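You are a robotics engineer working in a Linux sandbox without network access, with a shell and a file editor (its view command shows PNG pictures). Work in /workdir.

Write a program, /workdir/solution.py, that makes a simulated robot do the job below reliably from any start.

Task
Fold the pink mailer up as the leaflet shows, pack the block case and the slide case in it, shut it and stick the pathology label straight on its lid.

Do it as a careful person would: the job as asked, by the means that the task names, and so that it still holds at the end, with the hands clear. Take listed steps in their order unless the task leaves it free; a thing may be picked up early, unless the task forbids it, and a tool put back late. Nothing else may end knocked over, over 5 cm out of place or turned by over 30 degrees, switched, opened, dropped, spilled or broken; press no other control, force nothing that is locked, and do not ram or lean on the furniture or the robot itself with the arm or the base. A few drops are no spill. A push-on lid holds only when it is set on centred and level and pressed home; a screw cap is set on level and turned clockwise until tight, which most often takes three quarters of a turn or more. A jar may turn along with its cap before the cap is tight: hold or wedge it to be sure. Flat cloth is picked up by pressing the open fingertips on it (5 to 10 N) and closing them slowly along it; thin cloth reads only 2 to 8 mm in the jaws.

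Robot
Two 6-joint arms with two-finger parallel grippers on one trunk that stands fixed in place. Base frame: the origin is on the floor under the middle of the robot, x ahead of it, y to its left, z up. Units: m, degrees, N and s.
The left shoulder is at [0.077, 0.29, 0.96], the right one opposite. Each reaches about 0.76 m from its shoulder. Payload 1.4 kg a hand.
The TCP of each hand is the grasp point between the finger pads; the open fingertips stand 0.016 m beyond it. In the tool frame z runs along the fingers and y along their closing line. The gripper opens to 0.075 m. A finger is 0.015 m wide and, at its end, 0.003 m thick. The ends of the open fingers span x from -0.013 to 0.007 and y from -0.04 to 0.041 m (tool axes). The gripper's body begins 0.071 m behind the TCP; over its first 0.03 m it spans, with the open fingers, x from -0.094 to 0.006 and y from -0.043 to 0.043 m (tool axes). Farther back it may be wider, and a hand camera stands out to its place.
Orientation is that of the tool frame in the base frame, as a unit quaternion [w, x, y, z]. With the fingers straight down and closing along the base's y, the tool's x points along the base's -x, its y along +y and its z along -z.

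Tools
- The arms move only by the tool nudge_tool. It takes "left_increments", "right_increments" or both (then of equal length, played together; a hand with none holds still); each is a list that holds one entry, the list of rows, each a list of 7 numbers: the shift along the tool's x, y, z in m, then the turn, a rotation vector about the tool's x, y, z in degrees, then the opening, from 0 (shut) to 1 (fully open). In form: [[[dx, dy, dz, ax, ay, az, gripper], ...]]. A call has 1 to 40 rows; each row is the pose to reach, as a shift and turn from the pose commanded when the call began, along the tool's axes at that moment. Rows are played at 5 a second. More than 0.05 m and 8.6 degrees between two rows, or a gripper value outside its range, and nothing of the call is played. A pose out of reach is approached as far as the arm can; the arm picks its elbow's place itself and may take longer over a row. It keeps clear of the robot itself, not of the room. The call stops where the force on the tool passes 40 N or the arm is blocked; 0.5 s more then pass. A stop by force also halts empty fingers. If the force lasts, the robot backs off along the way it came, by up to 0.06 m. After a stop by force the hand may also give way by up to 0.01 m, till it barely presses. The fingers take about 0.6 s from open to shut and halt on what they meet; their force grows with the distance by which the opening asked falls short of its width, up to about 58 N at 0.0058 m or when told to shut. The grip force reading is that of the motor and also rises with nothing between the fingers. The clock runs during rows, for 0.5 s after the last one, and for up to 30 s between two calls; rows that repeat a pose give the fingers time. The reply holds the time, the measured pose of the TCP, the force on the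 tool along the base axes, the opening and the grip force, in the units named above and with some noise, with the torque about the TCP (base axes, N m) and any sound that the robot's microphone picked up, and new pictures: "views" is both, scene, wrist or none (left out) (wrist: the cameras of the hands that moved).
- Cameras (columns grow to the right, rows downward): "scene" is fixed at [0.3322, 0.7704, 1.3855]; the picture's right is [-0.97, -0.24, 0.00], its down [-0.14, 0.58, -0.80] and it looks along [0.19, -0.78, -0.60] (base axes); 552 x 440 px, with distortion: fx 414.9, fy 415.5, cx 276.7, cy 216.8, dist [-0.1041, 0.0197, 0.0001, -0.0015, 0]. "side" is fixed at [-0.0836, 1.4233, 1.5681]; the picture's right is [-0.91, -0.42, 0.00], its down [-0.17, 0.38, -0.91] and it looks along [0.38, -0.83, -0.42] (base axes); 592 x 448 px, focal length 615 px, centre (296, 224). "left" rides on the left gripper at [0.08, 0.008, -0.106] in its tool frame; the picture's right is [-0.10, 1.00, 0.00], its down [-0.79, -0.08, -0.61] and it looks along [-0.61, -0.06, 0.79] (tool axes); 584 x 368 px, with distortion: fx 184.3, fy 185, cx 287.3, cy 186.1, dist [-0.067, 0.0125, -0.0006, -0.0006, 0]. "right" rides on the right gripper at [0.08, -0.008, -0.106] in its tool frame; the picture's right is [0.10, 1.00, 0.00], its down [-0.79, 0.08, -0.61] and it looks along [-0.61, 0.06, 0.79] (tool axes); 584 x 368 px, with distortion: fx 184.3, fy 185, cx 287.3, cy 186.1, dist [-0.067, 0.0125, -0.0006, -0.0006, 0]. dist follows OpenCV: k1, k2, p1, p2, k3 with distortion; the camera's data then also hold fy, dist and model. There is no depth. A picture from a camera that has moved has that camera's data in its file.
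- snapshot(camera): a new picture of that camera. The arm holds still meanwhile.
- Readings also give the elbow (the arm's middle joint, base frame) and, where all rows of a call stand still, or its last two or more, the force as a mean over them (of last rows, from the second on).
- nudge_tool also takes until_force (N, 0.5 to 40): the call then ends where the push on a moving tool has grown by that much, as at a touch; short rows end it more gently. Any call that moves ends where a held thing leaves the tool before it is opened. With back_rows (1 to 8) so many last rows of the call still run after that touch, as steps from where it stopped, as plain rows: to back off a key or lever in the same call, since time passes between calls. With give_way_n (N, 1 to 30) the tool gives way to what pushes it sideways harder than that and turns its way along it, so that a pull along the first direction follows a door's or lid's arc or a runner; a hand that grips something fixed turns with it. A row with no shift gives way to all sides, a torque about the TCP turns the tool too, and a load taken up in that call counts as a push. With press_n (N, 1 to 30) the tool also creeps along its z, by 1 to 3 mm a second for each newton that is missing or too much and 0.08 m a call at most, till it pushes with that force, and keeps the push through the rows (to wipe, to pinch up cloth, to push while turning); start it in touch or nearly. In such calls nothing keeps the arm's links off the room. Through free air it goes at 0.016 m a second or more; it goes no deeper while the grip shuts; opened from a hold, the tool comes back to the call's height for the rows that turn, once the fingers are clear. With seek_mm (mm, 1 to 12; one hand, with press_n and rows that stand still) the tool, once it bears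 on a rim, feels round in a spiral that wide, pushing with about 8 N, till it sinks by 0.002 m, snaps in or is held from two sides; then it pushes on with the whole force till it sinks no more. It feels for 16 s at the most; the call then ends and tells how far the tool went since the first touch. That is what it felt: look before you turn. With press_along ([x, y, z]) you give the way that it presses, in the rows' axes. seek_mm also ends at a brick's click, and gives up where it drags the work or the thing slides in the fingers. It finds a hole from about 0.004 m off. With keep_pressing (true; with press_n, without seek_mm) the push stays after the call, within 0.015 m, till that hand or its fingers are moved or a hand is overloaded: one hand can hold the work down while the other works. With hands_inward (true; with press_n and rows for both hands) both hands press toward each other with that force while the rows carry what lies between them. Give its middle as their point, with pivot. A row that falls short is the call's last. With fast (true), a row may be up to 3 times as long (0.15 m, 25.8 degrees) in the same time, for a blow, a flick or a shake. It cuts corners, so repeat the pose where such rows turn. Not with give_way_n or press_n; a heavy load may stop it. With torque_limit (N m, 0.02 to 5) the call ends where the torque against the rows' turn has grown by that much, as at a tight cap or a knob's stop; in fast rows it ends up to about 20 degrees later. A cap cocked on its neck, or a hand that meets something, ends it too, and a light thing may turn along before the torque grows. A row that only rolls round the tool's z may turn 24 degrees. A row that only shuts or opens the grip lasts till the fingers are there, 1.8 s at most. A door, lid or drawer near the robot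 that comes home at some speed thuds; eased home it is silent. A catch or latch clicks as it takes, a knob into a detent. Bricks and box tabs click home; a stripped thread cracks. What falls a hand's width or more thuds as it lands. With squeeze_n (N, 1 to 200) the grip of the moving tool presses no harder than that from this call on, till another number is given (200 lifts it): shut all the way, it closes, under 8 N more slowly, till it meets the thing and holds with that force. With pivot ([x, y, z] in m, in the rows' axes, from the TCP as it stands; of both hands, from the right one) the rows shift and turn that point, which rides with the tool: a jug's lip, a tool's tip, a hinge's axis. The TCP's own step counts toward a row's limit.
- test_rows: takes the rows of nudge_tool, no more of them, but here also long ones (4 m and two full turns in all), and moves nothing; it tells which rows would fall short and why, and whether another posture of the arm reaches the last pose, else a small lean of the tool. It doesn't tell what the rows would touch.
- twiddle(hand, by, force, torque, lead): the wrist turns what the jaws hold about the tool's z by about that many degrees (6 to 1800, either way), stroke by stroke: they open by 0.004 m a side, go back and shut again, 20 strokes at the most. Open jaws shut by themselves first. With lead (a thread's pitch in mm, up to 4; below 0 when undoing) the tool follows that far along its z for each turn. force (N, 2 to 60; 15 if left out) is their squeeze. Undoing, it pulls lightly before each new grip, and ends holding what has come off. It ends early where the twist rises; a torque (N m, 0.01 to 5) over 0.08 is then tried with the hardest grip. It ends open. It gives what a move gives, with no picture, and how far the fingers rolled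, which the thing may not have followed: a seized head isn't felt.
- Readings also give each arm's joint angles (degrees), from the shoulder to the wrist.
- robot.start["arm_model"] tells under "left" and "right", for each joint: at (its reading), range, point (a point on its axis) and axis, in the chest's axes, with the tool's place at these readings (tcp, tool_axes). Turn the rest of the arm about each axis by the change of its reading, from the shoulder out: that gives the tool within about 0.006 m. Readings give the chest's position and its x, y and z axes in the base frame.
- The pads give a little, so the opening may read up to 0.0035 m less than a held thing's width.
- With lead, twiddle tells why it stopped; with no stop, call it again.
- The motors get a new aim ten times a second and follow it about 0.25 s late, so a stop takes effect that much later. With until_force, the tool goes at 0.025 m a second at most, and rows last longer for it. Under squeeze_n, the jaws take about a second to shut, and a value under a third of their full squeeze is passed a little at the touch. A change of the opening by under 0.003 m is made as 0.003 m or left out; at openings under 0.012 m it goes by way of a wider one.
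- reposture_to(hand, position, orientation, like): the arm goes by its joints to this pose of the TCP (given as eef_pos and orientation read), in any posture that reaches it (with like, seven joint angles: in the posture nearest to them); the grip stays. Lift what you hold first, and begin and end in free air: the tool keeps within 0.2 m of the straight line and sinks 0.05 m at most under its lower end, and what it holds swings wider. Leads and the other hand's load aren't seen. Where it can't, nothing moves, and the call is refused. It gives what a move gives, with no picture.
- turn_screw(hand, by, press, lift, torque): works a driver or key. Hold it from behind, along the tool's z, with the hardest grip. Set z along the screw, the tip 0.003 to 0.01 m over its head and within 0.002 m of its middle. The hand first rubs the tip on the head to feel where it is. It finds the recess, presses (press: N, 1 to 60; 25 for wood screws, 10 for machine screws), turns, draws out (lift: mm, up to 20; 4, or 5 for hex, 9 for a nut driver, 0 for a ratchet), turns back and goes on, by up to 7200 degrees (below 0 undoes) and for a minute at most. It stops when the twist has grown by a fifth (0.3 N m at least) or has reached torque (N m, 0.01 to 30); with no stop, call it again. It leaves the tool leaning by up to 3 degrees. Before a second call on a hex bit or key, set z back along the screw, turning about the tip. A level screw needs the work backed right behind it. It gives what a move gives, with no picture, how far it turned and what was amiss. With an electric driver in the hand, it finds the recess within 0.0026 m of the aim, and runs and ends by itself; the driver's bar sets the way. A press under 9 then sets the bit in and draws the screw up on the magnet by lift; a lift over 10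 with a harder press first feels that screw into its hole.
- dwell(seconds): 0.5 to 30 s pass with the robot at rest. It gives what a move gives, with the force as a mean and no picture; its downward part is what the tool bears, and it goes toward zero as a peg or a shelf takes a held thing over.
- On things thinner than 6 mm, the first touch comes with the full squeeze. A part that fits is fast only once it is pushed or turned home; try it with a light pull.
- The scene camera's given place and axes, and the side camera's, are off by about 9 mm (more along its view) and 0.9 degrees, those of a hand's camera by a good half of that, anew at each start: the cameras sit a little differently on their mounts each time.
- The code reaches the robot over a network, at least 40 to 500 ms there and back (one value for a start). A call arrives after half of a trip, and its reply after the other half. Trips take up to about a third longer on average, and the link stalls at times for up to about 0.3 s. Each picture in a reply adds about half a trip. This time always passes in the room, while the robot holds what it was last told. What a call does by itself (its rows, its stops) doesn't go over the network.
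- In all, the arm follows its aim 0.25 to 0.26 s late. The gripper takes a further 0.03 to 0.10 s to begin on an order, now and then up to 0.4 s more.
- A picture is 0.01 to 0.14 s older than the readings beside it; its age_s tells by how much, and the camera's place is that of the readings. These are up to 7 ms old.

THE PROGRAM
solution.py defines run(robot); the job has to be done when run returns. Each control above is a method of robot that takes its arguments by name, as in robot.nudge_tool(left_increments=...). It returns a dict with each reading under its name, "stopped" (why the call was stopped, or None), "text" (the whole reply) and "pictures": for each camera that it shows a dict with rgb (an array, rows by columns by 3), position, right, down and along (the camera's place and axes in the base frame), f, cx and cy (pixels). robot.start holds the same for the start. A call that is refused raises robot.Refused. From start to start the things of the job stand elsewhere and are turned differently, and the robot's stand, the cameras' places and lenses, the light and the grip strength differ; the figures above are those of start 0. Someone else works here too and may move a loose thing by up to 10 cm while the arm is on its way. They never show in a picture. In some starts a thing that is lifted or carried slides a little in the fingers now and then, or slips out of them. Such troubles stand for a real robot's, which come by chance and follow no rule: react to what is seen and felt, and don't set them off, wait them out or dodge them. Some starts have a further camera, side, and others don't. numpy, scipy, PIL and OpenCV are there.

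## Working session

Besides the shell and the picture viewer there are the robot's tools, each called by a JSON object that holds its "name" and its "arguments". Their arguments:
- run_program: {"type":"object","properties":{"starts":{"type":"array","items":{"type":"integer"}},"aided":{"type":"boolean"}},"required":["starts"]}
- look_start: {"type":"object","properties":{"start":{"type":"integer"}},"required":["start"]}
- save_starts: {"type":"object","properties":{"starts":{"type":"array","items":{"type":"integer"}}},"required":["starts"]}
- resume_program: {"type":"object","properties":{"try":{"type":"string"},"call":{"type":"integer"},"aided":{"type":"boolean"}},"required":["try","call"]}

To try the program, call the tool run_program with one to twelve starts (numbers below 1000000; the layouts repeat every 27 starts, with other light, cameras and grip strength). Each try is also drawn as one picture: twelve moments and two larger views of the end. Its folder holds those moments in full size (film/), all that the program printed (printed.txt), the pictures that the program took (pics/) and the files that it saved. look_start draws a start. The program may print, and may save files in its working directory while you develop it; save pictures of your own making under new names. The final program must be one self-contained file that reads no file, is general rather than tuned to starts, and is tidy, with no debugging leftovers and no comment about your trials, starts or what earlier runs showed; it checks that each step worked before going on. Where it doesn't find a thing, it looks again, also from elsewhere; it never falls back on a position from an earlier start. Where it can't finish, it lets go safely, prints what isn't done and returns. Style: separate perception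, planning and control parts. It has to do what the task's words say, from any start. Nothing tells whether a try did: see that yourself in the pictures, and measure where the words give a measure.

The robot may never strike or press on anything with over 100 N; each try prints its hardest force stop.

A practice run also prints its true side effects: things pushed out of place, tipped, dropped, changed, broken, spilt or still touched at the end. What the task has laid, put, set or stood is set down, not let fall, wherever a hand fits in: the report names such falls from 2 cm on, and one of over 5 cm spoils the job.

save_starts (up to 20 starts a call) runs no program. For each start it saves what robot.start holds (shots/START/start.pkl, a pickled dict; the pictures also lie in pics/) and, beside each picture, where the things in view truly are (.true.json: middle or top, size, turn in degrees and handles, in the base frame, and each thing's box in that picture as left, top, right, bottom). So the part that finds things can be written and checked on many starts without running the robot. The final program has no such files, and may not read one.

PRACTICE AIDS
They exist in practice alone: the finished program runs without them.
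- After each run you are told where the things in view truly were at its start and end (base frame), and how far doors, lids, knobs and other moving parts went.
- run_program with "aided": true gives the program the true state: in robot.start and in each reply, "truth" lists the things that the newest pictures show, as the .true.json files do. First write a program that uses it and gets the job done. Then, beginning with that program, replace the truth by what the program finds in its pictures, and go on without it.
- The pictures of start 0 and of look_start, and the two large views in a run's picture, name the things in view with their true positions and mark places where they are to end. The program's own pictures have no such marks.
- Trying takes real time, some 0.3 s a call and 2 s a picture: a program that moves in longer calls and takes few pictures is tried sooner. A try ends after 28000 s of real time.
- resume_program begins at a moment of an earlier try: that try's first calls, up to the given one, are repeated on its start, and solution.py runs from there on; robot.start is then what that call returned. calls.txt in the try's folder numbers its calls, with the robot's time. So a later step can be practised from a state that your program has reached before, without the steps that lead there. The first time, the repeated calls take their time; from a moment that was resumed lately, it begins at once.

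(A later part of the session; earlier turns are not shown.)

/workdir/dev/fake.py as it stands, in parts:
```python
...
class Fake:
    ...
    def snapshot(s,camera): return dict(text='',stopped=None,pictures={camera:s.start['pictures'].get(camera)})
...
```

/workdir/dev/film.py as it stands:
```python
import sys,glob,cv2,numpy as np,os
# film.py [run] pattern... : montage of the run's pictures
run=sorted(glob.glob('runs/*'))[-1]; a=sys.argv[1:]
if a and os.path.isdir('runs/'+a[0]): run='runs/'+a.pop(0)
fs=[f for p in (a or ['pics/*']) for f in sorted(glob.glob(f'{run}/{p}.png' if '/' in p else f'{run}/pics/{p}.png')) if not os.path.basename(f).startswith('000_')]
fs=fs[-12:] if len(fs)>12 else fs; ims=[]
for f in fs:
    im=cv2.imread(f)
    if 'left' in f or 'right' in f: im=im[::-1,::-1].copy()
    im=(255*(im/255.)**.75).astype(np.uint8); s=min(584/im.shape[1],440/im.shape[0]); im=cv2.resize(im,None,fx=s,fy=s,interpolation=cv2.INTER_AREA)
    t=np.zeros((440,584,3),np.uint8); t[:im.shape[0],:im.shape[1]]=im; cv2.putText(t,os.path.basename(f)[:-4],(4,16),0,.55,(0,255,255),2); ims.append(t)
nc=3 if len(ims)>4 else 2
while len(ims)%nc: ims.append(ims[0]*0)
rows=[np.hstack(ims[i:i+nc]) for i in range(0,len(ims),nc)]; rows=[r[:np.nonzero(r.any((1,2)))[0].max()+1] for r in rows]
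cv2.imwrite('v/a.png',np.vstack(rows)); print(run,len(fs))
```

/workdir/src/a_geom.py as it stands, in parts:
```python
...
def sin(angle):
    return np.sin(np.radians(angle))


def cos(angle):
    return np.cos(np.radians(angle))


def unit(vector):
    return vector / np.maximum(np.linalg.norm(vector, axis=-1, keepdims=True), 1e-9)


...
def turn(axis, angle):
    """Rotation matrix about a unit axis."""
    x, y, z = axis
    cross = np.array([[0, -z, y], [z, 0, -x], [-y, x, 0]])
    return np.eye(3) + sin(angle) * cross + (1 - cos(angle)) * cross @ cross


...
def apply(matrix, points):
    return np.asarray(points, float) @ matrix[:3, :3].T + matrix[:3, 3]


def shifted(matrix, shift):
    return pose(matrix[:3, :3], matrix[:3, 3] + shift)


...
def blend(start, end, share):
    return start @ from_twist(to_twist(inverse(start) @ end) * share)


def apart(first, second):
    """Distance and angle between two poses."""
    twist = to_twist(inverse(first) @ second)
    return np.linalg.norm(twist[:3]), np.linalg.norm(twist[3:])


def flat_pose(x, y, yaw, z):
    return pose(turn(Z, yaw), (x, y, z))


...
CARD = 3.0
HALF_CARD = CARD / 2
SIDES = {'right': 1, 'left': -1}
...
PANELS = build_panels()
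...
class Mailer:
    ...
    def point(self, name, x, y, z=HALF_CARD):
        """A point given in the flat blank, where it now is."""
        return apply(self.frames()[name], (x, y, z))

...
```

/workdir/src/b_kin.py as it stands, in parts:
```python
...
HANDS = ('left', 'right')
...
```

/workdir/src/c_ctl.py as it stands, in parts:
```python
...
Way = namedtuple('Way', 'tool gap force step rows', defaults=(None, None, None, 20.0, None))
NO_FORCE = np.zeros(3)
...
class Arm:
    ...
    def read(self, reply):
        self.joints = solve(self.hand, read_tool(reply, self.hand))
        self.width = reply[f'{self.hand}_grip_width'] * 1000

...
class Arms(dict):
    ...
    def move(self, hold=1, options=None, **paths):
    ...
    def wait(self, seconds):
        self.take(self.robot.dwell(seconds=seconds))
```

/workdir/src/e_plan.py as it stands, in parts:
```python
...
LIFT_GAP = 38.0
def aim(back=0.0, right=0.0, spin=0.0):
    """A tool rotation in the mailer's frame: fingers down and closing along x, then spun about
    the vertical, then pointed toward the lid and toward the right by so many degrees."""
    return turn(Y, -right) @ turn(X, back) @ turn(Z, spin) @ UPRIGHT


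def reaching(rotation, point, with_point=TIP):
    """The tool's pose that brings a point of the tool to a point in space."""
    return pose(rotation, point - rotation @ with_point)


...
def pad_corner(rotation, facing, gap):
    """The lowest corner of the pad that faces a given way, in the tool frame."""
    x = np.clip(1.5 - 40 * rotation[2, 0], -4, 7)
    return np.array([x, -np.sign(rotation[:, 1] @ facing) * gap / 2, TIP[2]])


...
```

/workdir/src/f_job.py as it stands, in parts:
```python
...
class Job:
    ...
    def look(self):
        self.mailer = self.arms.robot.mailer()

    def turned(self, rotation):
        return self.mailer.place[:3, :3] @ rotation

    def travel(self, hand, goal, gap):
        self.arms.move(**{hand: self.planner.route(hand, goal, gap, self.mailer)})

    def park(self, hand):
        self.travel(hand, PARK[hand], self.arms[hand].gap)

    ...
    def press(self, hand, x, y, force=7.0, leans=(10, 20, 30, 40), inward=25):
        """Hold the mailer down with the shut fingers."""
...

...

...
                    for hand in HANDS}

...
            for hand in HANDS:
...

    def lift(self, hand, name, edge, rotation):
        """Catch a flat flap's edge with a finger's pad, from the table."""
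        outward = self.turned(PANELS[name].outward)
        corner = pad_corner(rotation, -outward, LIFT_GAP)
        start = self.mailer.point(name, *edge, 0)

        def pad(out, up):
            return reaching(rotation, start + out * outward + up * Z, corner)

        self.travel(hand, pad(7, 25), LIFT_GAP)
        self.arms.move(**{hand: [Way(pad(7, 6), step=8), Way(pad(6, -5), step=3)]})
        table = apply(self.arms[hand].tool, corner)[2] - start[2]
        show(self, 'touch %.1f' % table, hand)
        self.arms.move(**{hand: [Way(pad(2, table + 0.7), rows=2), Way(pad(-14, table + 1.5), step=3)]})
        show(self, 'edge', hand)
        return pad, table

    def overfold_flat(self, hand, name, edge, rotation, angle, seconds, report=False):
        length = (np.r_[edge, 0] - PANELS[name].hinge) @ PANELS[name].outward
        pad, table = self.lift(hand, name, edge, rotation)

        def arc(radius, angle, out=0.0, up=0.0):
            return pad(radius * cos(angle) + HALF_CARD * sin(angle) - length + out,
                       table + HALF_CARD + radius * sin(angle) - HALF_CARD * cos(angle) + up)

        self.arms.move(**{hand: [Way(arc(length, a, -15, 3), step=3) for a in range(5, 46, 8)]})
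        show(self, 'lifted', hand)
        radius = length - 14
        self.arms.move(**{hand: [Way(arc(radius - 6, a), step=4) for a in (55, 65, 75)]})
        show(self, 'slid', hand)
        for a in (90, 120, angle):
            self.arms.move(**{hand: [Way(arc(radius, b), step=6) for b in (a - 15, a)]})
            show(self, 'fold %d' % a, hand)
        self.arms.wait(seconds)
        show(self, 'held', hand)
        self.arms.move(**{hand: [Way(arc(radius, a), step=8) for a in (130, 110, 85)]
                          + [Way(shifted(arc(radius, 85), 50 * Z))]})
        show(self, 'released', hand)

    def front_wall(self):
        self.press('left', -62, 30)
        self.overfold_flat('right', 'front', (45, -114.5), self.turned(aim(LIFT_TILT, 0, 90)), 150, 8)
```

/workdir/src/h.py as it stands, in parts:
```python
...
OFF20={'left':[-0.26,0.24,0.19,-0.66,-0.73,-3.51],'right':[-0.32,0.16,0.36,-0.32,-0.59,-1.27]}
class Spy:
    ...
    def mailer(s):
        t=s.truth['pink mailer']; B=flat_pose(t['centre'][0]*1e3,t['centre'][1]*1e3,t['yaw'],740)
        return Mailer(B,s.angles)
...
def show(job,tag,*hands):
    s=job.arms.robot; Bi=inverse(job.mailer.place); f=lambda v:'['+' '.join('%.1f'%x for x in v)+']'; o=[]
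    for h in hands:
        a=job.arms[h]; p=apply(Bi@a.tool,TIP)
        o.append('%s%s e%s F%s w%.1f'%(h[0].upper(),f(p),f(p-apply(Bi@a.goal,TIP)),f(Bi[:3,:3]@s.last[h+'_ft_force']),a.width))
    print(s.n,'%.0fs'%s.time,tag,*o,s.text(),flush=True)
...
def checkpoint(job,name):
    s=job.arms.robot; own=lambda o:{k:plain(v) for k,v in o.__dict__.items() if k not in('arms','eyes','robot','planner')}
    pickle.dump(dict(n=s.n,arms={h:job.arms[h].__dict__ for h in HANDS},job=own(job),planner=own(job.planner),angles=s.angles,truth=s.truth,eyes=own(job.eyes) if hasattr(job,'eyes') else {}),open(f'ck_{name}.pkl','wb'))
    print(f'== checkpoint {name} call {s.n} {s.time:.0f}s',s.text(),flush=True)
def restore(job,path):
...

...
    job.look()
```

View /workdir/v/a.png

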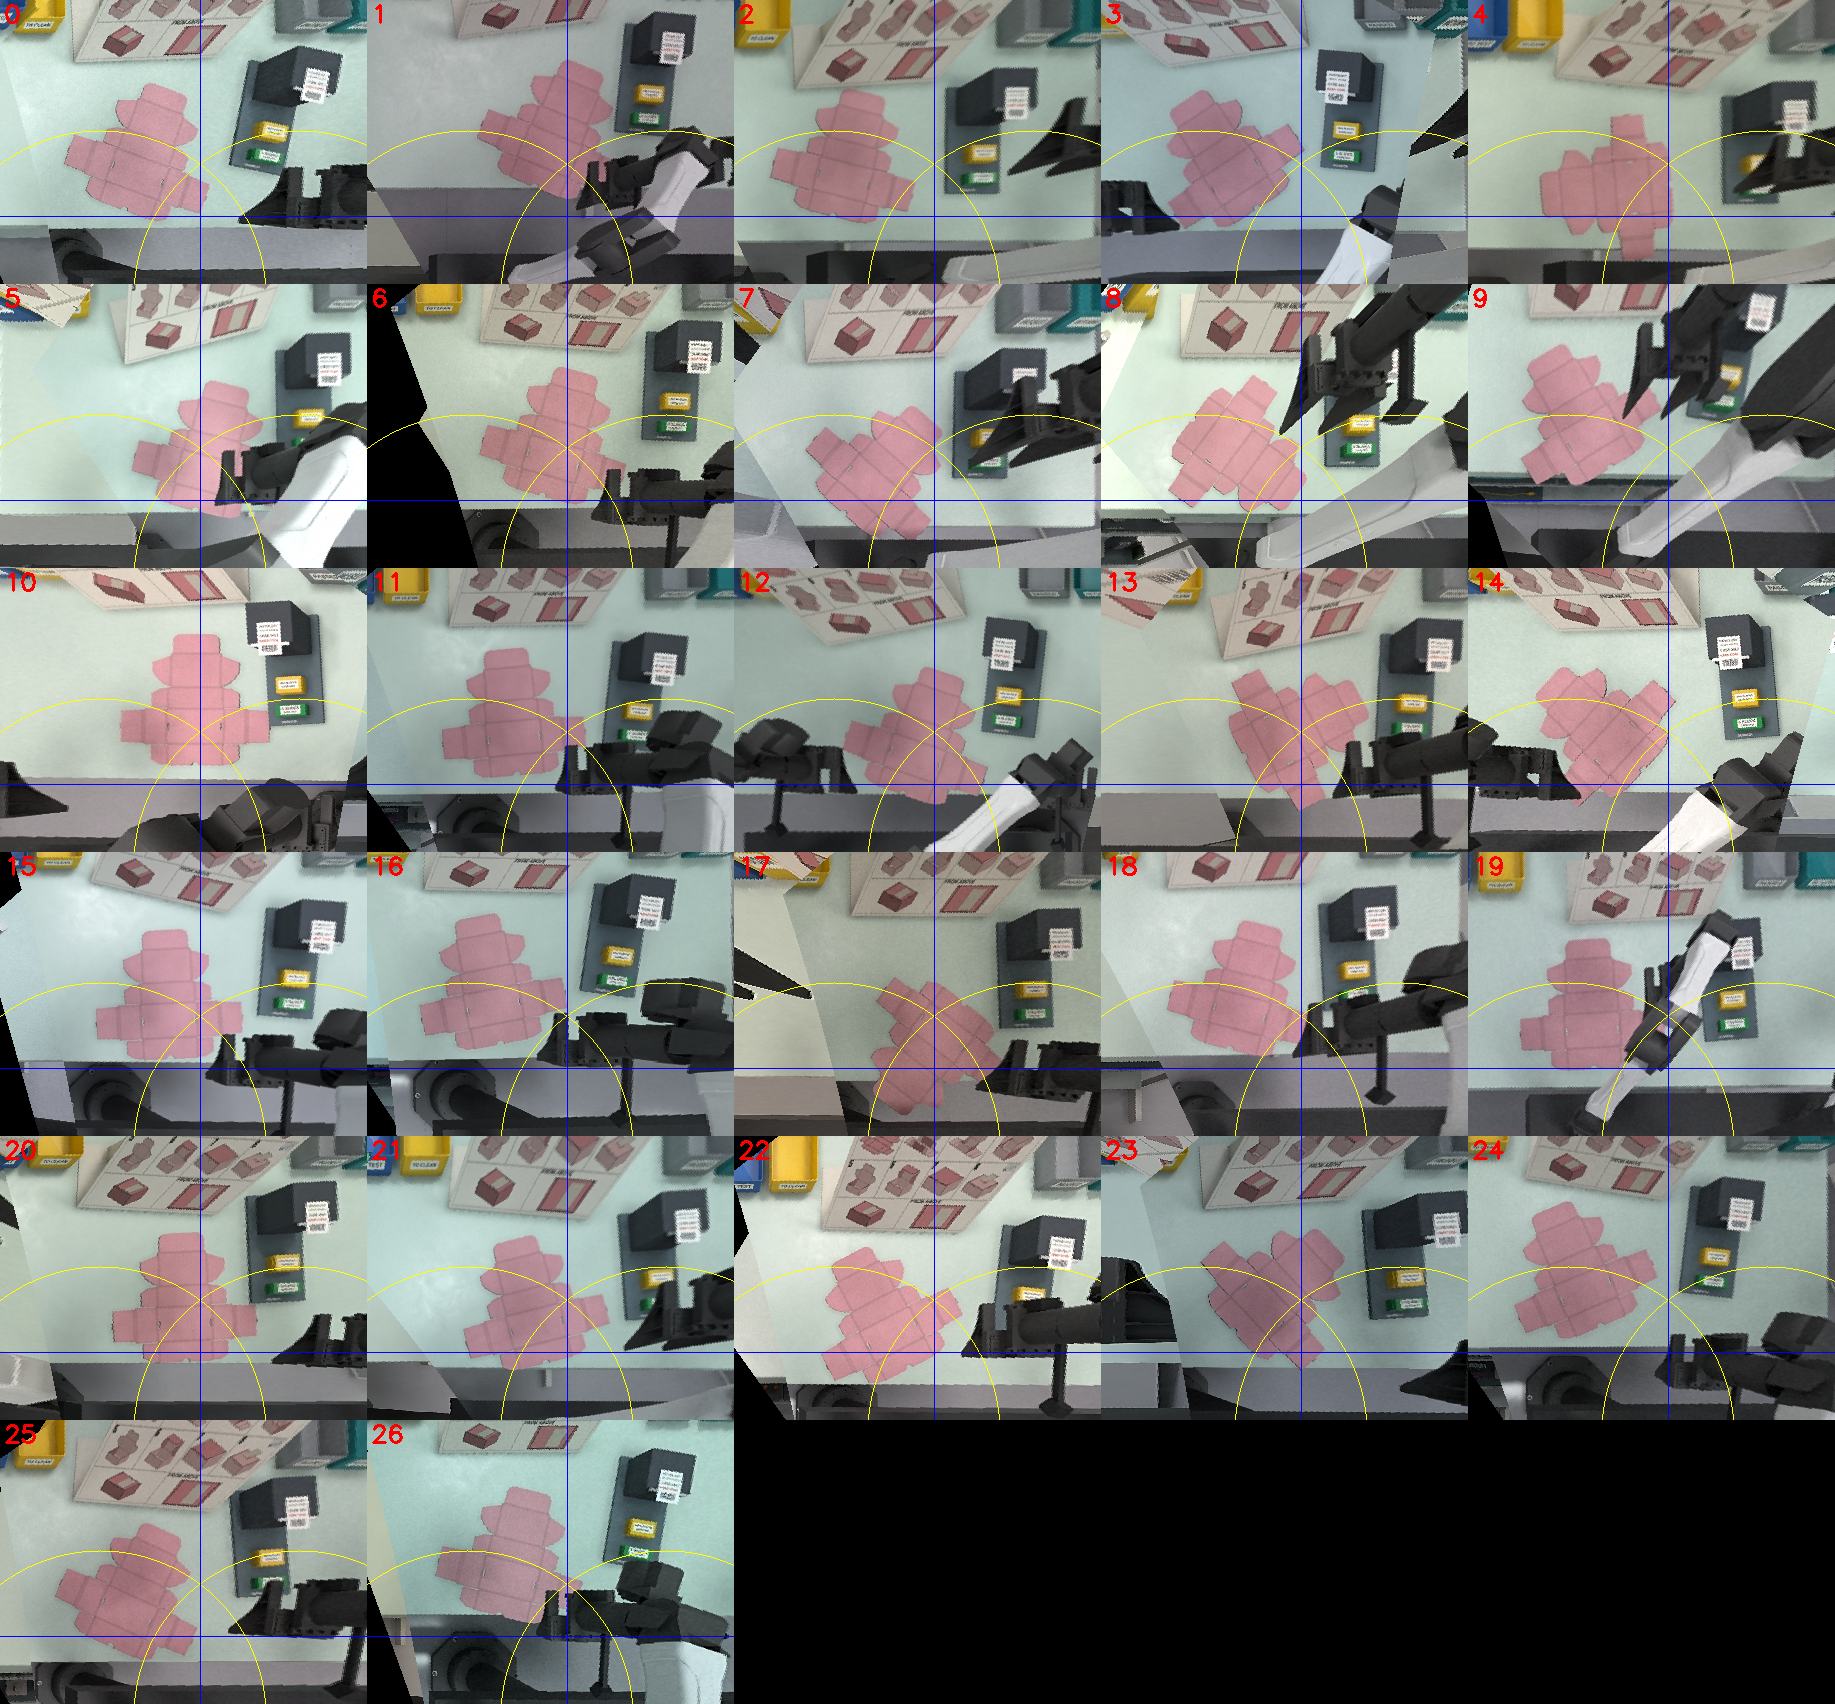

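```bash
cd /workdir && python3 - <<'EOF'
s=open('src/f_job.py').read()
s=s.replace('''    def lift(self, hand, name, edge, rotation):''','''    def slide(self, target, spots, force=4.0):
        """Drag the flat blank under the shut fingers of both hands."""
        start = self.mailer.place

        def tools(share):
            place = blend(start, target, share)
            return {hand: reaching(turn(Z, -90) @ aim(20, -SIDES[hand] * 20), apply(place, (*spots[hand], CARD)))
                    for hand in HANDS}

        for hand, tool in tools(0).items():
            self.travel(hand, shifted(tool, 25 * Z), 0.0)
        self.arms.move(**{hand: [Way(tool, step=7), Way(force=-force * Z, rows=2)] for hand, tool in tools(0).items()})
        show(self, 'pressed', *HANDS)
        count = int(max(apart(tools(0)[hand], tools(1)[hand])[0] for hand in HANDS) / 8) + 2
        paths = {hand: [] for hand in HANDS}
        for step in range(count):
            before, after = tools(step / count), tools((step + 1) / count)
            for hand in HANDS:
                drag = 0.6 * unit(after[hand][:3, 3] - before[hand][:3, 3])
                paths[hand].append(Way(after[hand], force=force * (drag - Z), rows=1))
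        self.arms.move(**paths)
        show(self, 'slid', *HANDS)
        self.arms.move(**{hand: [Way(self.arms[hand].tool, force=-force * Z, rows=1), Way(force=NO_FORCE, rows=2),
                                 Way(shifted(self.arms[hand].tool, 30 * Z))] for hand in HANDS})

    def lift(self, hand, name, edge, rotation):''')
open('src/f_job.py','w').write(s)
s=open('src/h.py').read()
s+='''
def peek(job,*cams):
    for c in cams or ('scene',): job.arms.robot.snapshot(camera=c)
    job.look()
'''
open('src/h.py','w').write(s)
EOF
cat > dev/m1.py <<'EOF'
def run(robot):
    job=Job(Spy(robot))
    for h in HANDS: job.arms[h].offsets=np.array(OFF20[h]); job.arms[h].goal=job.arms[h].tool
    job.look(); job.park('right'); job.park('left'); checkpoint(job,'start')
    job.slide(flat_pose(365,70,-90,740),{'left':(-110,0),'right':(110,0)}); peek(job); checkpoint(job,'slid')
    job.park('right')
    job.front_wall(); peek(job); checkpoint(job,'front')
EOF
./mk dev/m1.py && python3 dev/fake.py 20 | tail -5
```

```text
18 44s fold 120 R[47.1 -10.4 28.8] e[2.1 -0.4 -6.1] F[0.4 0.4 0.0] w38.0 M(389 33 1|-87 t0) 
19 46s fold 150 R[42.7 12.5 11.4] e[-2.3 4.0 -6.1] F[0.4 0.4 0.0] w38.0 M(389 33 1|-87 t0) 
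20 54s held R[42.7 12.5 11.4] e[-2.3 4.0 -6.1] F[0.4 0.4 0.0] w38.0 M(389 33 1|-87 t0) 
21 58s released R[41.2 -37.1 102.4] e[-3.8 1.8 12.0] F[0.4 0.4 0.0] w38.0 M(389 33 1|-87 t0) 
== checkpoint front call 22 58s M(389 33 1|-87 t0) 
```

{"name": "run_program", "arguments": {"starts": [20], "aided": true}}

```text
start 20: the program ran to its end; ended at 60 s after 22 calls; force stops 0; side effects: post box is still touched; picture: runs/018_start20/film.png
truly, at the start (base frame, m): pink mailer middle [0.389, 0.033, 0.741], turned -87.0 degrees; block case middle [0.563, -0.236, 0.758], turned -87.0 degrees; pink mailer inside top [0.393, 0.034, 0.743], turned -87.0 degrees; slide case middle [0.491, -0.24, 0.757], turned -87.0 degrees; pathology label middle [0.664, -0.231, 0.823], turned -87.0 degrees; pink mailer front wall middle [0.306, 0.029, 0.741], turned to 0.0 degrees (shut 90.0, open 0.0); pink mailer left front ear middle [0.303, 0.132, 0.741], turned to -0.0 degrees (shut 90.0, open 0.0); pink mailer right front ear middle [0.312, -0.073, 0.741], turned to -0.0 degrees (shut 90.0, open 0.0); pink mailer left outer wall middle [0.384, 0.148, 0.741], turned to -0.0 degrees (shut 90.0, open 0.0); pink mailer right outer wall middle [0.395, -0.081, 0.741], turned to -0.0 degrees (shut 90.0, open 0.0); pink mailer right inner wall middle [0.398, -0.15, 0.741], turned to -0.0 degrees (shut 90.0, open 0.0); pink mailer left wall top middle [0.382, 0.183, 0.741], turned to -0.0 degrees (shut 90.0, open 0.0); pink mailer right wall top middle [0.396, -0.116, 0.741], turned to -0.0 degrees (shut 90.0, open 0.0); pink mailer back wall middle [0.472, 0.037, 0.741], turned to -0.0 degrees (shut 90.0, open 0.0); pink mailer left inner wall middle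 [0.38, 0.217, 0.741], turned to -0.0 degrees (shut 90.0, open 0.0); pink mailer left back ear middle [0.466, 0.14, 0.741], turned to 0.0 degrees (shut 90.0, open 0.0)
truly, at the end (base frame, m): pink mailer middle [0.375, 0.064, 0.741], turned -87.0 degrees; block case middle [0.563, -0.236, 0.758], turned -87.0 degrees; pink mailer inside top [0.379, 0.064, 0.743], turned -87.0 degrees; slide case middle [0.491, -0.24, 0.757], turned -87.0 degrees; pathology label middle [0.664, -0.231, 0.823], turned -87.0 degrees; pink mailer left outer wall middle [0.368, 0.179, 0.742], turned to 0.0 degrees (shut 90.0, open 0.0); pink mailer left back ear middle [0.45, 0.171, 0.742], turned to 0.0 degrees (shut 90.0, open 0.0); pink mailer left wall top middle [0.366, 0.214, 0.742], turned to 0.0 degrees (shut 90.0, open 0.0); pink mailer back wall middle [0.458, 0.069, 0.741], turned to 0.0 degrees (shut 90.0, open 0.0); pink mailer left front ear middle [0.287, 0.161, 0.742], turned to 0.0 degrees (shut 90.0, open 0.0); pink mailer left inner wall middle [0.364, 0.247, 0.742], turned to -0.0 degrees (shut 90.0, open 0.0); pink mailer front wall middle [0.292, 0.059, 0.742], turned to 1.0 degrees (shut 90.0, open 0.0); pink mailer right front ear middle [0.3, -0.043, 0.742], turned to 0.0 degrees (shut 90.0, open 0.0); pink mailer left lid wing middle [0.533, 0.169, 0.742], turned to 0.0 degrees (shut 90.0, open 0.0); pink mailer right outer wall middle [0.382, -0.051, 0.741], turned to -0.0 degrees (shut 90.0, open 0.0); pink mailer lid middle [0.539, 0.074, 0.741], turned to -0.0 degrees (shut 90.0, open 0.0)
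truly, parts that move: pink mailer front wall turns from 90 (shut) to 0 (open) degrees: 0 at the start, 0 to 1 on the way, 1 at the end; pink mailer left front ear turns from 90 (shut) to 0 (open) degrees: -0 at the start, -0 to -0 on the way, 0 at the end; pink mailer right front ear turns from 90 (shut) to 0 (open) degrees: -0 at the start, -0 to -0 on the way, 0 at the end; pink mailer left outer wall turns from 90 (shut) to 0 (open) degrees: -0 at the start, -0 to -0 on the way, 0 at the end; pink mailer right outer wall turns from 90 (shut) to 0 (open) degrees: -0 at the start, -0 to -0 on the way, -0 at the end; pink mailer right inner wall turns from 90 (shut) to 0 (open) degrees: -0 at the start, -0 to -0 on the way, -0 at the end; pink mailer left wall top turns from 90 (shut) to 0 (open) degrees: -0 at the start, -0 to -0 on the way, 0 at the end; pink mailer right wall top turns from 90 (shut) to 0 (open) degrees: -0 at the start, -0 to 0.1 on the way, 0 at the end
== checkpoint start call 2 5s M(389 33 1|-87 t0) 
5 13s pressed L[-112.9 -5.2 1.6] e[-2.9 -5.2 -1.4] F[-1.9 -0.7 8.2] w0.0 R[113.2 -5.0 0.8] e[3.2 -5.0 -2.2] F[0.7 -0.7 9.5] w0.0 M(389 33 1|-87 t0) 
6 15s slid L[-151.4 -19.5 1.5] e[-3.3 -3.2 -1.5] F[1.7 1.6 4.2] w0.0 R[71.8 -30.3 2.3] e[0.2 -2.6 -0.7] F[1.5 1.9 2.0] w0.0 M(371 66 2|-89 t0) 
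== checkpoint slid call 8 17s M(371 66 2|-89 t0) 
   best left (40, 10)
13 31s touch -7.4 R[47.7 -103.3 -2.6] e[2.7 -1.1 -2.5] F[-0.0 -1.1 0.9] w38.0 M(371 66 1|-89 t0) 
14 34s edge R[46.3 -91.5 -2.1] e[1.3 -9.3 -1.1] F[1.3 -4.0 2.4] w38.0 M(372 65 1|-89 t0) 
15 38s lifted R[45.0 -66.3 42.2] e[-0.0 -2.6 -3.3] F[0.5 -0.0 -0.9] w38.0 M(375 64 1|-87 t0) 
16 41s slid R[44.7 -46.0 39.7] e[-0.3 -0.3 -0.4] F[2.8 -1.7 0.5] w38.0 M(375 64 1|-87 t0) 
17 43s fold 90 R[45.2 -33.8 46.8] e[0.2 0.8 -1.2] F[2.0 -1.5 0.3] w38.0 M(375 64 1|-87 t0) 
18 45s fold 120 R[45.4 -10.9 41.5] e[0.4 -1.0 -0.7] F[2.3 -1.7 -0.4] w38.0 M(375 64 1|-87 t0) 
19 47s fold 150 R[44.4 8.5 25.3] e[-0.6 -0.0 0.4] F[2.3 -1.5 0.0] w38.0 M(375 64 1|-87 t0) 
20 56s held R[44.2 9.7 25.4] e[-0.8 1.2 0.5] F[2.2 -0.9 -0.1] w38.0 M(375 64 1|-87 t0) 
21 60s released R[45.0 -38.6 98.6] e[-0.0 0.3 0.9] F[0.3 0.2 -1.0] w38.0 M(375 64 1|-87 t0) 
== checkpoint front call 22 60s M(375 64 1|-87 t0)
```

```bash
cd /workdir
python3 - <<'EOF'
s=open('src/f_job.py').read()
a=s.index('    def lift(self'); b=s.index('    def overfold_flat')
s=s[:a]+'''    def lift(self, hand, name, edge, rotation, rise=8.0, push=2.5):
        """Catch a flat flap's edge with a finger's pad, from the table, and raise it a little."""
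        arm, outward = self.arms[hand], self.turned(PANELS[name].outward)
        corner = pad_corner(rotation, -outward, LIFT_GAP)
        start = self.mailer.point(name, *edge, 0)

        def pad(out, up):
            return reaching(rotation, start + out * outward + up * Z, corner)

        def where():
            offset = apply(arm.tool, corner) - start
            return offset @ outward, offset[2]

        self.travel(hand, pad(7, 20), LIFT_GAP)
        self.arms.move(**{hand: [Way(pad(7, 5), step=8), Way(pad(6, -4), step=3)]})
        land, table = where()
        self.arms.move(**{hand: [Way(pad(land, table + 0.3), rows=1), Way(pad(-2, table + 0.3), step=3),
                                 Way(force=-push * outward, rows=2)]})
        met, low = where()
        self.arms.move(**{hand: [Way(pad(-2, table + 3), step=1), Way(pad(-3, table + rise), step=2)]})
        print('   land %.1f %.1f met %.1f %.1f up %.1f %.1f' % (land, table, met, low, *where()))
        return pad, table

'''+s[b:]
open('src/f_job.py','w').write(s)
EOF
cat > dev/m1.py <<'EOF'
def run(robot):
    job=Job(Spy(robot))
    for h in HANDS: job.arms[h].offsets=np.array(OFF20[h]); job.arms[h].goal=job.arms[h].tool
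    job.look(); job.park('right'); job.park('left')
    job.slide(flat_pose(405,70,-90,740),{'left':(-110,0),'right':(110,0)}); job.park('right'); peek(job); checkpoint(job,'slid')
    job.press('left',-45,20,10)
    for name,edge,rot in (('front',(45,-114.5),aim(15,0,90)),('right inner',(215,-20),aim(0,-15,0)),('right back ear',(128.3,78),aim(10,-15,0))):
        for push in (2.5,2.5,3.5):
            pad,table=job.lift('right',name,edge,job.turned(rot),push=push); peek(job,'right'); show(job,name)
            job.arms.move(right=[Way(pad(0,table+4),force=NO_FORCE,rows=2),Way(pad(10,table+4),rows=2),Way(pad(10,25))])
EOF
./mk dev/m1.py && python3 dev/fake.py 20 | tail -3
```

```text
58 105s right back ear M(389 33 1|-87 t0) 
   land 4.0 -15.9 met -24.1 -16.6 up -28.4 10.1
64 114s right back ear M(389 33 1|-87 t0) 
```

{"name": "run_program", "arguments": {"starts": [20], "aided": true}}

```text
start 20: the program ran to its end; ended at 127 s after 65 calls; force stops 0; side effects: post box is still touched; picture: runs/019_start20/film.png
truly, at the start (base frame, m): pink mailer middle [0.389, 0.033, 0.741], turned -87.0 degrees; block case middle [0.563, -0.236, 0.758], turned -87.0 degrees; pink mailer inside top [0.393, 0.034, 0.743], turned -87.0 degrees; slide case middle [0.491, -0.24, 0.757], turned -87.0 degrees; pathology label middle [0.664, -0.231, 0.823], turned -87.0 degrees; pink mailer front wall middle [0.306, 0.029, 0.741], turned to 0.0 degrees (shut 90.0, open 0.0); pink mailer left front ear middle [0.303, 0.132, 0.741], turned to -0.0 degrees (shut 90.0, open 0.0); pink mailer right front ear middle [0.312, -0.073, 0.741], turned to -0.0 degrees (shut 90.0, open 0.0); pink mailer left outer wall middle [0.384, 0.148, 0.741],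 turned to -0.0 degrees (shut 90.0, open 0.0); pink mailer right outer wall middle [0.395, -0.081, 0.741], turned to -0.0 degrees (shut 90.0, open 0.0); pink mailer right inner wall middle [0.398, -0.15, 0.741], turned to -0.0 degrees (shut 90.0, open 0.0); pink mailer left wall top middle [0.382, 0.183, 0.741], turned to -0.0 degrees (shut 90.0, open 0.0); pink mailer right wall top middle [0.396, -0.116, 0.741], turned to -0.0 degrees (shut 90.0, open 0.0); pink mailer back wall middle [0.472, 0.037, 0.741], turned to -0.0 degrees (shut 90.0, open 0.0); pink mailer left inner wall middle [0.38, 0.217, 0.741], turned to -0.0 degrees (shut 90.0, open 0.0); pink mailer left back ear middle [0.466, 0.14, 0.741], turned to 0.0 degrees (shut 90.0, open 0.0)
truly, at the end (base frame, m): pink mailer middle [0.409, 0.065, 0.741], turned -90.0 degrees; block case middle [0.563, -0.236, 0.758], turned -87.0 degrees; pink mailer inside top [0.413, 0.065, 0.743], turned -90.0 degrees; slide case middle [0.491, -0.24, 0.757], turned -87.0 degrees; pathology label middle [0.664, -0.231, 0.823], turned -87.0 degrees; pink mailer right back ear middle [0.491, -0.038, 0.741], turned to -0.0 degrees (shut 90.0, open 0.0); pink mailer left outer wall middle [0.408, 0.18, 0.741], turned to 0.0 degrees (shut 90.0, open 0.0); pink mailer left back ear middle [0.49, 0.168, 0.742], turned to 0.0 degrees (shut 90.0, open 0.0); pink mailer back wall middle [0.492, 0.065, 0.741], turned to 0.0 degrees (shut 90.0, open 0.0); pink mailer right outer wall middle [0.409, -0.05, 0.742], turned to 0.6 degrees (shut 90.0, open 0.0); pink mailer right wall top middle [0.409, -0.085, 0.742], turned to 1.3 degrees (shut 90.0, open 0.0); pink mailer left wall top middle [0.408, 0.215, 0.742], turned to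 0.0 degrees (shut 90.0, open 0.0); pink mailer right lid wing middle [0.573, -0.03, 0.742], turned to 0.0 degrees (shut 90.0, open 0.0); pink mailer left front ear middle [0.327, 0.167, 0.742], turned to 0.0 degrees (shut 90.0, open 0.0); pink mailer right inner wall middle [0.409, -0.119, 0.744], turned to 1.2 degrees (shut 90.0, open 0.0); pink mailer front wall middle [0.326, 0.064, 0.742], turned to 1.3 degrees (shut 90.0, open 0.0)
truly, parts that move: pink mailer front wall turns from 90 (shut) to 0 (open) degrees: 0 at the start, 0 to 2.4 on the way, 1.3 at the end; pink mailer left front ear turns from 90 (shut) to 0 (open) degrees: -0 at the start, -0 to -0 on the way, 0 at the end; pink mailer right front ear turns from 90 (shut) to 0 (open) degrees: -0 at the start, -0 to -0 on the way, 0 at the end; pink mailer left outer wall turns from 90 (shut) to 0 (open) degrees: -0 at the start, -0 to -0 on the way, 0 at the end; pink mailer right outer wall turns from 90 (shut) to 0 (open) degrees: -0 at the start, -0 to 2.4 on the way, 0.6 at the end; pink mailer right inner wall turns from 90 (shut) to 0 (open) degrees: -0 at the start, -0 to 1.2 on the way, 1.2 at the end; pink mailer left wall top turns from 90 (shut) to 0 (open) degrees: -0 at the start, -0 to -0 on the way, 0 at the end; pink mailer right wall top turns from 90 (shut) to 0 (open) degrees: -0 at the start, -0 to 1.4 on the way, 1.3 at the end
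5 13s pressed L[-114.0 -3.8 1.4] e[-4.0 -3.8 -1.6] F[-1.1 -1.0 7.7] w0.0 R[113.1 -5.0 0.9] e[3.1 -5.0 -2.1] F[0.5 -0.6 8.6] w0.0 M(389 33 1|-87 t0) 
6 15s slid L[-149.2 25.0 1.1] e[-3.2 1.4 -1.9] F[1.6 -1.7 5.2] w0.0 R[72.7 13.3 1.6] e[-1.0 1.2 -1.4] F[2.8 -1.7 3.4] w0.0 M(408 65 2|-90 t0) 
== checkpoint slid call 9 20s M(408 65 2|-90 t0) 
   best left (40, 10)
   land 5.7 -0.8 met -2.1 0.4 up -2.8 1.9
16 35s front M(408 65 1|-90 t0) 
   land 7.3 -1.1 met -2.4 -0.7 up -3.0 1.9
22 46s front M(408 65 1|-90 t0) 
   land 7.5 -2.2 met -3.3 -0.8 up -4.6 1.8
28 56s front M(409 65 1|-90 t0) F=2
   land 5.5 -2.6 met -1.9 -2.2 up -2.1 2.9
34 70s right inner M(409 65 1|-90 t0) RO=2
   land 5.8 -4.4 met -2.0 -5.4 up -2.3 0.8
40 81s right inner M(409 65 1|-90 t0) RO=2
   land 8.3 -5.6 met -2.4 -6.2 up -2.8 -0.2
46 92s right inner M(409 65 1|-90 t0) RO=2
   land 7.5 -3.0 met -3.2 -0.6 up -3.2 1.7
52 103s right back ear M(409 65 1|-90 t0) 
   land 7.3 -2.9 met -3.4 -2.0 up -3.5 0.3
58 114s right back ear M(409 65 1|-90 t0) 
   land 6.9 -3.0 met -18.6 2.6 up -22.2 8.4
64 124s right back ear M(409 65 1|-90 t0)
```

```bash
cd /workdir && python3 - <<'EOF'
s=open('src/f_job.py').read()
a=s.index('    def lift(self'); b=s.index('    def front_wall')
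s=s[:a]+'''    def lift(self, hand, name, edge, rotation, angle=45):
        """Catch a flat flap's edge with a finger's pad, from the table, and raise it."""
        arm, outward = self.arms[hand], self.turned(PANELS[name].outward)
        corner = pad_corner(rotation, -outward, LIFT_GAP)
        start = self.mailer.point(name, *edge, 0)
        length = (np.r_[edge, 0] - PANELS[name].hinge) @ PANELS[name].outward

        def pad(out, up):
            return reaching(rotation, start + out * outward + up * Z, corner)

        def where():
            offset = apply(arm.tool, corner) - start
            return offset @ outward, offset[2]

        self.travel(hand, pad(7, 20), LIFT_GAP)
        self.arms.move(**{hand: [Way(pad(7, 5), step=8), Way(pad(7, -8), step=4)]})
        land, table = where()

        def arc(radius, angle):
            return pad(radius * cos(angle) + HALF_CARD * sin(angle) - length,
                       table + HALF_CARD + radius * sin(angle) - HALF_CARD * cos(angle))

        push = -2.5 * outward
        self.arms.move(**{hand: [Way(pad(land, table), force=-Z, rows=1), Way(pad(-2, table), step=3),
                                 Way(force=push - Z, rows=2)]})
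        met = where()
        self.arms.move(**{hand: [Way(arc(length - 2, 2), force=push + Z, rows=6)]
                          + [Way(arc(length - 2, a), step=4) for a in np.linspace(8, angle, 5)]})
        out, up = where()
        print('   land %.1f %.1f met %.1f %.1f' % (land, table, *met), 'r %.1f a %.1f' % (np.hypot(out + length, up - table), np.degrees(np.arctan2(up - table, out + length))))
        return arc, length

    def overfold_flat(self, hand, name, edge, rotation, angle, seconds):
        arc, length = self.lift(hand, name, edge, rotation)
        radius = length - 14
        self.arms.move(**{hand: [Way(arc(radius - 4, 62), force=NO_FORCE, step=4)]
                          + [Way(arc(radius, a), step=6) for a in np.linspace(80, angle, 6)]})
        peek(self, hand); show(self, 'folded', hand)
        self.arms.wait(seconds)
        self.arms.move(**{hand: [Way(arc(radius, a), step=8) for a in (130, 110, 85)]
                          + [Way(shifted(arc(radius, 85), 50 * Z))]})
        peek(self, hand); show(self, 'released', hand)

'''+s[b:]
s=s.replace("self.press('left', -62, 30)","self.press('left', -50, 30, 10)")
open('src/f_job.py','w').write(s)
EOF
cat > dev/m1.py <<'EOF'
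def run(robot):
    job=Job(Spy(robot)); restore(job,'019_start20/ck_slid')
    job.front_wall(); checkpoint(job,'front')
EOF
./mk dev/m1.py && python3 dev/fake.py 20 | tail -3
```

```text
17 23s folded R[42.9 12.2 6.4] e[-2.1 3.7 -6.7] F[0.4 0.4 0.0] w38.0 M(408 65 2|-90 t0) 
20 34s released R[41.1 -37.7 98.9] e[-3.9 1.2 12.8] F[0.4 0.4 0.0] w38.0 M(408 65 2|-90 t0) 
== checkpoint front call 20 34s M(408 65 2|-90 t0) 
```

{"name": "resume_program", "arguments": {"try": "019_start20", "call": 9, "aided": true}}

```text
start 20: the program crashed; ended at 42 s after 7 calls; force stops 0; side effects: post box is still touched; picture: runs/020_start20/film.png
truly, at the start (base frame, m): pink mailer middle [0.389, 0.033, 0.741], turned -87.0 degrees; block case middle [0.563, -0.236, 0.758], turned -87.0 degrees; pink mailer inside top [0.393, 0.034, 0.743], turned -87.0 degrees; slide case middle [0.491, -0.24, 0.757], turned -87.0 degrees; pathology label middle [0.664, -0.231, 0.823], turned -87.0 degrees; pink mailer front wall middle [0.306, 0.029, 0.741], turned to 0.0 degrees (shut 90.0, open 0.0); pink mailer left front ear middle [0.303, 0.132, 0.741], turned to -0.0 degrees (shut 90.0, open 0.0); pink mailer right front ear middle [0.312, -0.073, 0.741], turned to -0.0 degrees (shut 90.0, open 0.0); pink mailer left outer wall middle [0.384, 0.148, 0.741], turned to -0.0 degrees (shut 90.0, open 0.0); pink mailer right outer wall middle [0.395, -0.081, 0.741], turned to -0.0 degrees (shut 90.0, open 0.0); pink mailer right inner wall middle [0.398, -0.15, 0.741], turned to -0.0 degrees (shut 90.0, open 0.0); pink mailer left wall top middle [0.382, 0.183, 0.741], turned to -0.0 degrees (shut 90.0, open 0.0); pink mailer right wall top middle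 [0.396, -0.116, 0.741], turned to -0.0 degrees (shut 90.0, open 0.0); pink mailer back wall middle [0.472, 0.037, 0.741], turned to -0.0 degrees (shut 90.0, open 0.0); pink mailer left inner wall middle [0.38, 0.217, 0.741], turned to -0.0 degrees (shut 90.0, open 0.0); pink mailer left back ear middle [0.466, 0.14, 0.741], turned to 0.0 degrees (shut 90.0, open 0.0)
truly, at the end (base frame, m): pink mailer middle [0.408, 0.065, 0.741], turned -90.0 degrees; block case middle [0.563, -0.236, 0.758], turned -87.0 degrees; pink mailer inside top [0.412, 0.065, 0.743], turned -90.0 degrees; slide case middle [0.491, -0.24, 0.757], turned -87.0 degrees; pathology label middle [0.664, -0.231, 0.823], turned -87.0 degrees; pink mailer left outer wall middle [0.408, 0.18, 0.742], turned to 0.0 degrees (shut 90.0, open 0.0); pink mailer left back ear middle [0.49, 0.167, 0.742], turned to 0.0 degrees (shut 90.0, open 0.0); pink mailer back wall middle [0.491, 0.065, 0.741], turned to 0.0 degrees (shut 90.0, open 0.0); pink mailer right outer wall middle [0.408, -0.05, 0.741], turned to -0.0 degrees (shut 90.0, open 0.0); pink mailer left wall top middle [0.408, 0.215, 0.742], turned to 0.0 degrees (shut 90.0, open 0.0); pink mailer front wall middle [0.326, 0.065, 0.742], turned to 0.8 degrees (shut 90.0, open 0.0); pink mailer right front ear middle [0.326, -0.038, 0.742], turned to 0.0 degrees (shut 90.0, open 0.0); pink mailer left front ear middle [0.327, 0.167, 0.742], turned to 0.0 degrees (shut 90.0, open 0.0); pink mailer right wall top middle [0.408, -0.085, 0.742], turned to 0.0 degrees (shut 90.0, open 0.0); pink mailer right back ear middle [0.489, -0.038, 0.742], turned to 0.0 degrees (shut 90.0, open 0.0); pink mailer left inner wall middle [0.409, 0.249, 0.742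], turned to -0.0 degrees (shut 90.0, open 0.0)
truly, parts that move: pink mailer front wall turns from 90 (shut) to 0 (open) degrees: 0 at the start, 0 to 0.8 on the way, 0.8 at the end; pink mailer left front ear turns from 90 (shut) to 0 (open) degrees: -0 at the start, -0 to -0 on the way, 0 at the end; pink mailer right front ear turns from 90 (shut) to 0 (open) degrees: -0 at the start, -0 to -0 on the way, 0 at the end; pink mailer left outer wall turns from 90 (shut) to 0 (open) degrees: -0 at the start, -0 to -0 on the way, 0 at the end; pink mailer right outer wall turns from 90 (shut) to 0 (open) degrees: -0 at the start, -0 to -0 on the way, -0 at the end; pink mailer right inner wall turns from 90 (shut) to 0 (open) degrees: -0 at the start, -0 to -0 on the way, -0 at the end; pink mailer left wall top turns from 90 (shut) to 0 (open) degrees: -0 at the start, -0 to -0 on the way, 0 at the end; pink mailer right wall top turns from 90 (shut) to 0 (open) degrees: -0 at the start, -0 to -0 on the way, 0 at the end
   best left (40, 10)
   land 7.1 -0.6 met -2.4 -0.2 r 56.5 a 55.2
   >> 16 right hand out of reach, approached as far as the arm can: row 17 (row 17: the arm would meet the other arm; short by 0.006 m and 0.0 degrees)
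Traceback (most recent call last):
  File "solution.py", line 718, in run
    job.front_wall(); checkpoint(job,'front')
    ~~~~~~~~~~~~~~^^
  File "solution.py", line 654, in front_wall
    self.overfold_flat('right', 'front', (45, -114.5), self.turned(aim(LIFT_TILT, 0, 90)), 150, 8)
    ~~~~~~~~~~~~~~~~~~^^^^^^^^^^^^^^^^^^^^^^^^^^^^^^^^^^^^^^^^^^^^^^^^^^^^^^^^^^^^^^^^^^^^^^^^^^^^
  File "solution.py", line 644, in overfold_flat
    self.arms.move(**{hand: [Way(arc(radius - 4, 62), force=NO_FORCE, step=4)]
    ~~~~~~~~~~~~~~^^^^^^^^^^^^^^^^^^^^^^^^^^^^^^^^^^^^^^^^^^^^^^^^^^^^^^^^^^^^
  File "solution.py", line 407, in move
    self.play({hand: rows[hand][first:first + 40] for hand in rows}, options or {})
    ~~~~~~~~~^^^^^^^^^^^^^^^^^^^^^^^^^^^^^^^^^^^^^^^^^^^^^^^^^^^^^^^^^^^^^^^^^^^^^^
  File "solution.py", line 419, in play
    raise Failure(f'a move was cut short: {reply["stopped"] or "out of reach"}')
<run_path>.Failure: a move was cut short: out of reach
```

```bash
cd /workdir && ls runs/020_start20/film; cat runs/020_start20/calls.txt | cut -c1-150 | tail -8; python3 dev/film.py 019_start20 '*right' ; ls runs/019_start20/pics | grep png
```

```text
00_0s.png
01_8s.png
02_8s.png
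03_13s.png
04_20s.png
05_20s.png
06_21s.png
07_21s.png
08_28s.png
09_38s.png
10_38s.png
11_42s.png
9 20.7 s snapshot
10 22.6 s nudge_tool
11 24.9 s nudge_tool
12 28.4 s nudge_tool
13 30.6 s nudge_tool
14 33.0 s nudge_tool
15 38.1 s nudge_tool
16 42.3 s nudge_tool
runs/019_start20 9
000_left.png
000_right.png
000_scene.png
000_side.png
012_scene.png
021_right.png
028_right.png
036_right.png
044_right.png
051_right.png
059_right.png
067_right.png
074_right.png
082_right.png
```

View /workdir/runs/020_start20/film.png

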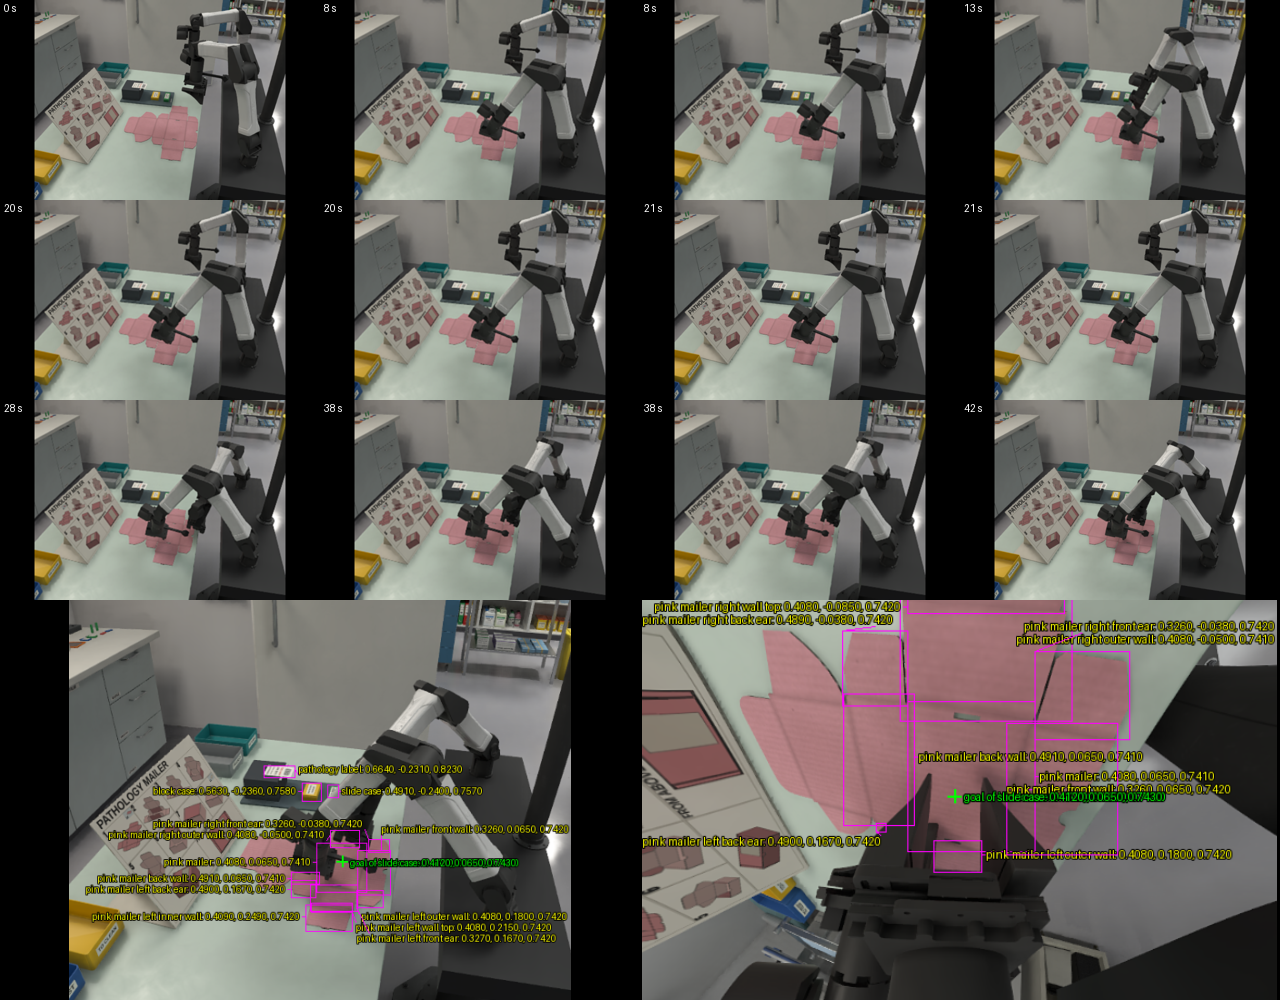

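```bash
cd /workdir && cat > dev/m1.py <<'EOF'
def run(robot):
    job=Job(Spy(robot)); restore(job,'019_start20/ck_slid'); self=job
    job.press('left',-45,-25,14,inward=30)
    hand='right'; name='front'; edge=(35,-114.5); rotation=job.turned(aim(15,-10,90))
    arm, outward = self.arms[hand], self.turned(PANELS[name].outward)
    corner = pad_corner(rotation, -outward, LIFT_GAP); start = self.mailer.point(name, *edge, 0); length=63
    pad=lambda out,up: reaching(rotation, start + out * outward + up * Z, corner)
    def where():
        o = apply(arm.tool, corner) - start
        return o @ outward, o[2]
    self.travel(hand, pad(7, 20), LIFT_GAP)
    self.arms.move(right=[Way(pad(7, 5), step=8), Way(pad(7, -8), step=4)])
    land, table = where()
    arc=lambda radius,angle: pad(radius * cos(angle) + HALF_CARD * sin(angle) - length, table + HALF_CARD + radius * sin(angle) - HALF_CARD * cos(angle))
    push=-4.5*outward
    self.arms.move(right=[Way(pad(land, table), force=-Z, rows=1), Way(pad(-2, table), step=3), Way(force=push - Z, rows=2)])
    print('land',land,table,'met',where())
    for a,f in ((1,1),(2,2),(6,2),(12,2),(22,2),(35,2),(50,2)):
        self.arms.move(right=[Way(arc(61,a),force=push+f*Z,rows=3)]); job.arms.robot.snapshot(camera='right'); show(job,'a%d %.1f %.1f'%(a,*where()),'right')
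    for a in (65,80,95):
        self.arms.move(right=[Way(arc(47,a),force=NO_FORCE,step=4)]); job.arms.robot.snapshot(camera='right'); show(job,'a%d %.1f %.1f'%(a,*where()),'right')
    checkpoint(job,'f90')
EOF
./mk dev/m1.py && python3 dev/fake.py 20 | tail -1
```

```text
== checkpoint f90 call 34 29s M(408 65 2|-90 t0) 
```

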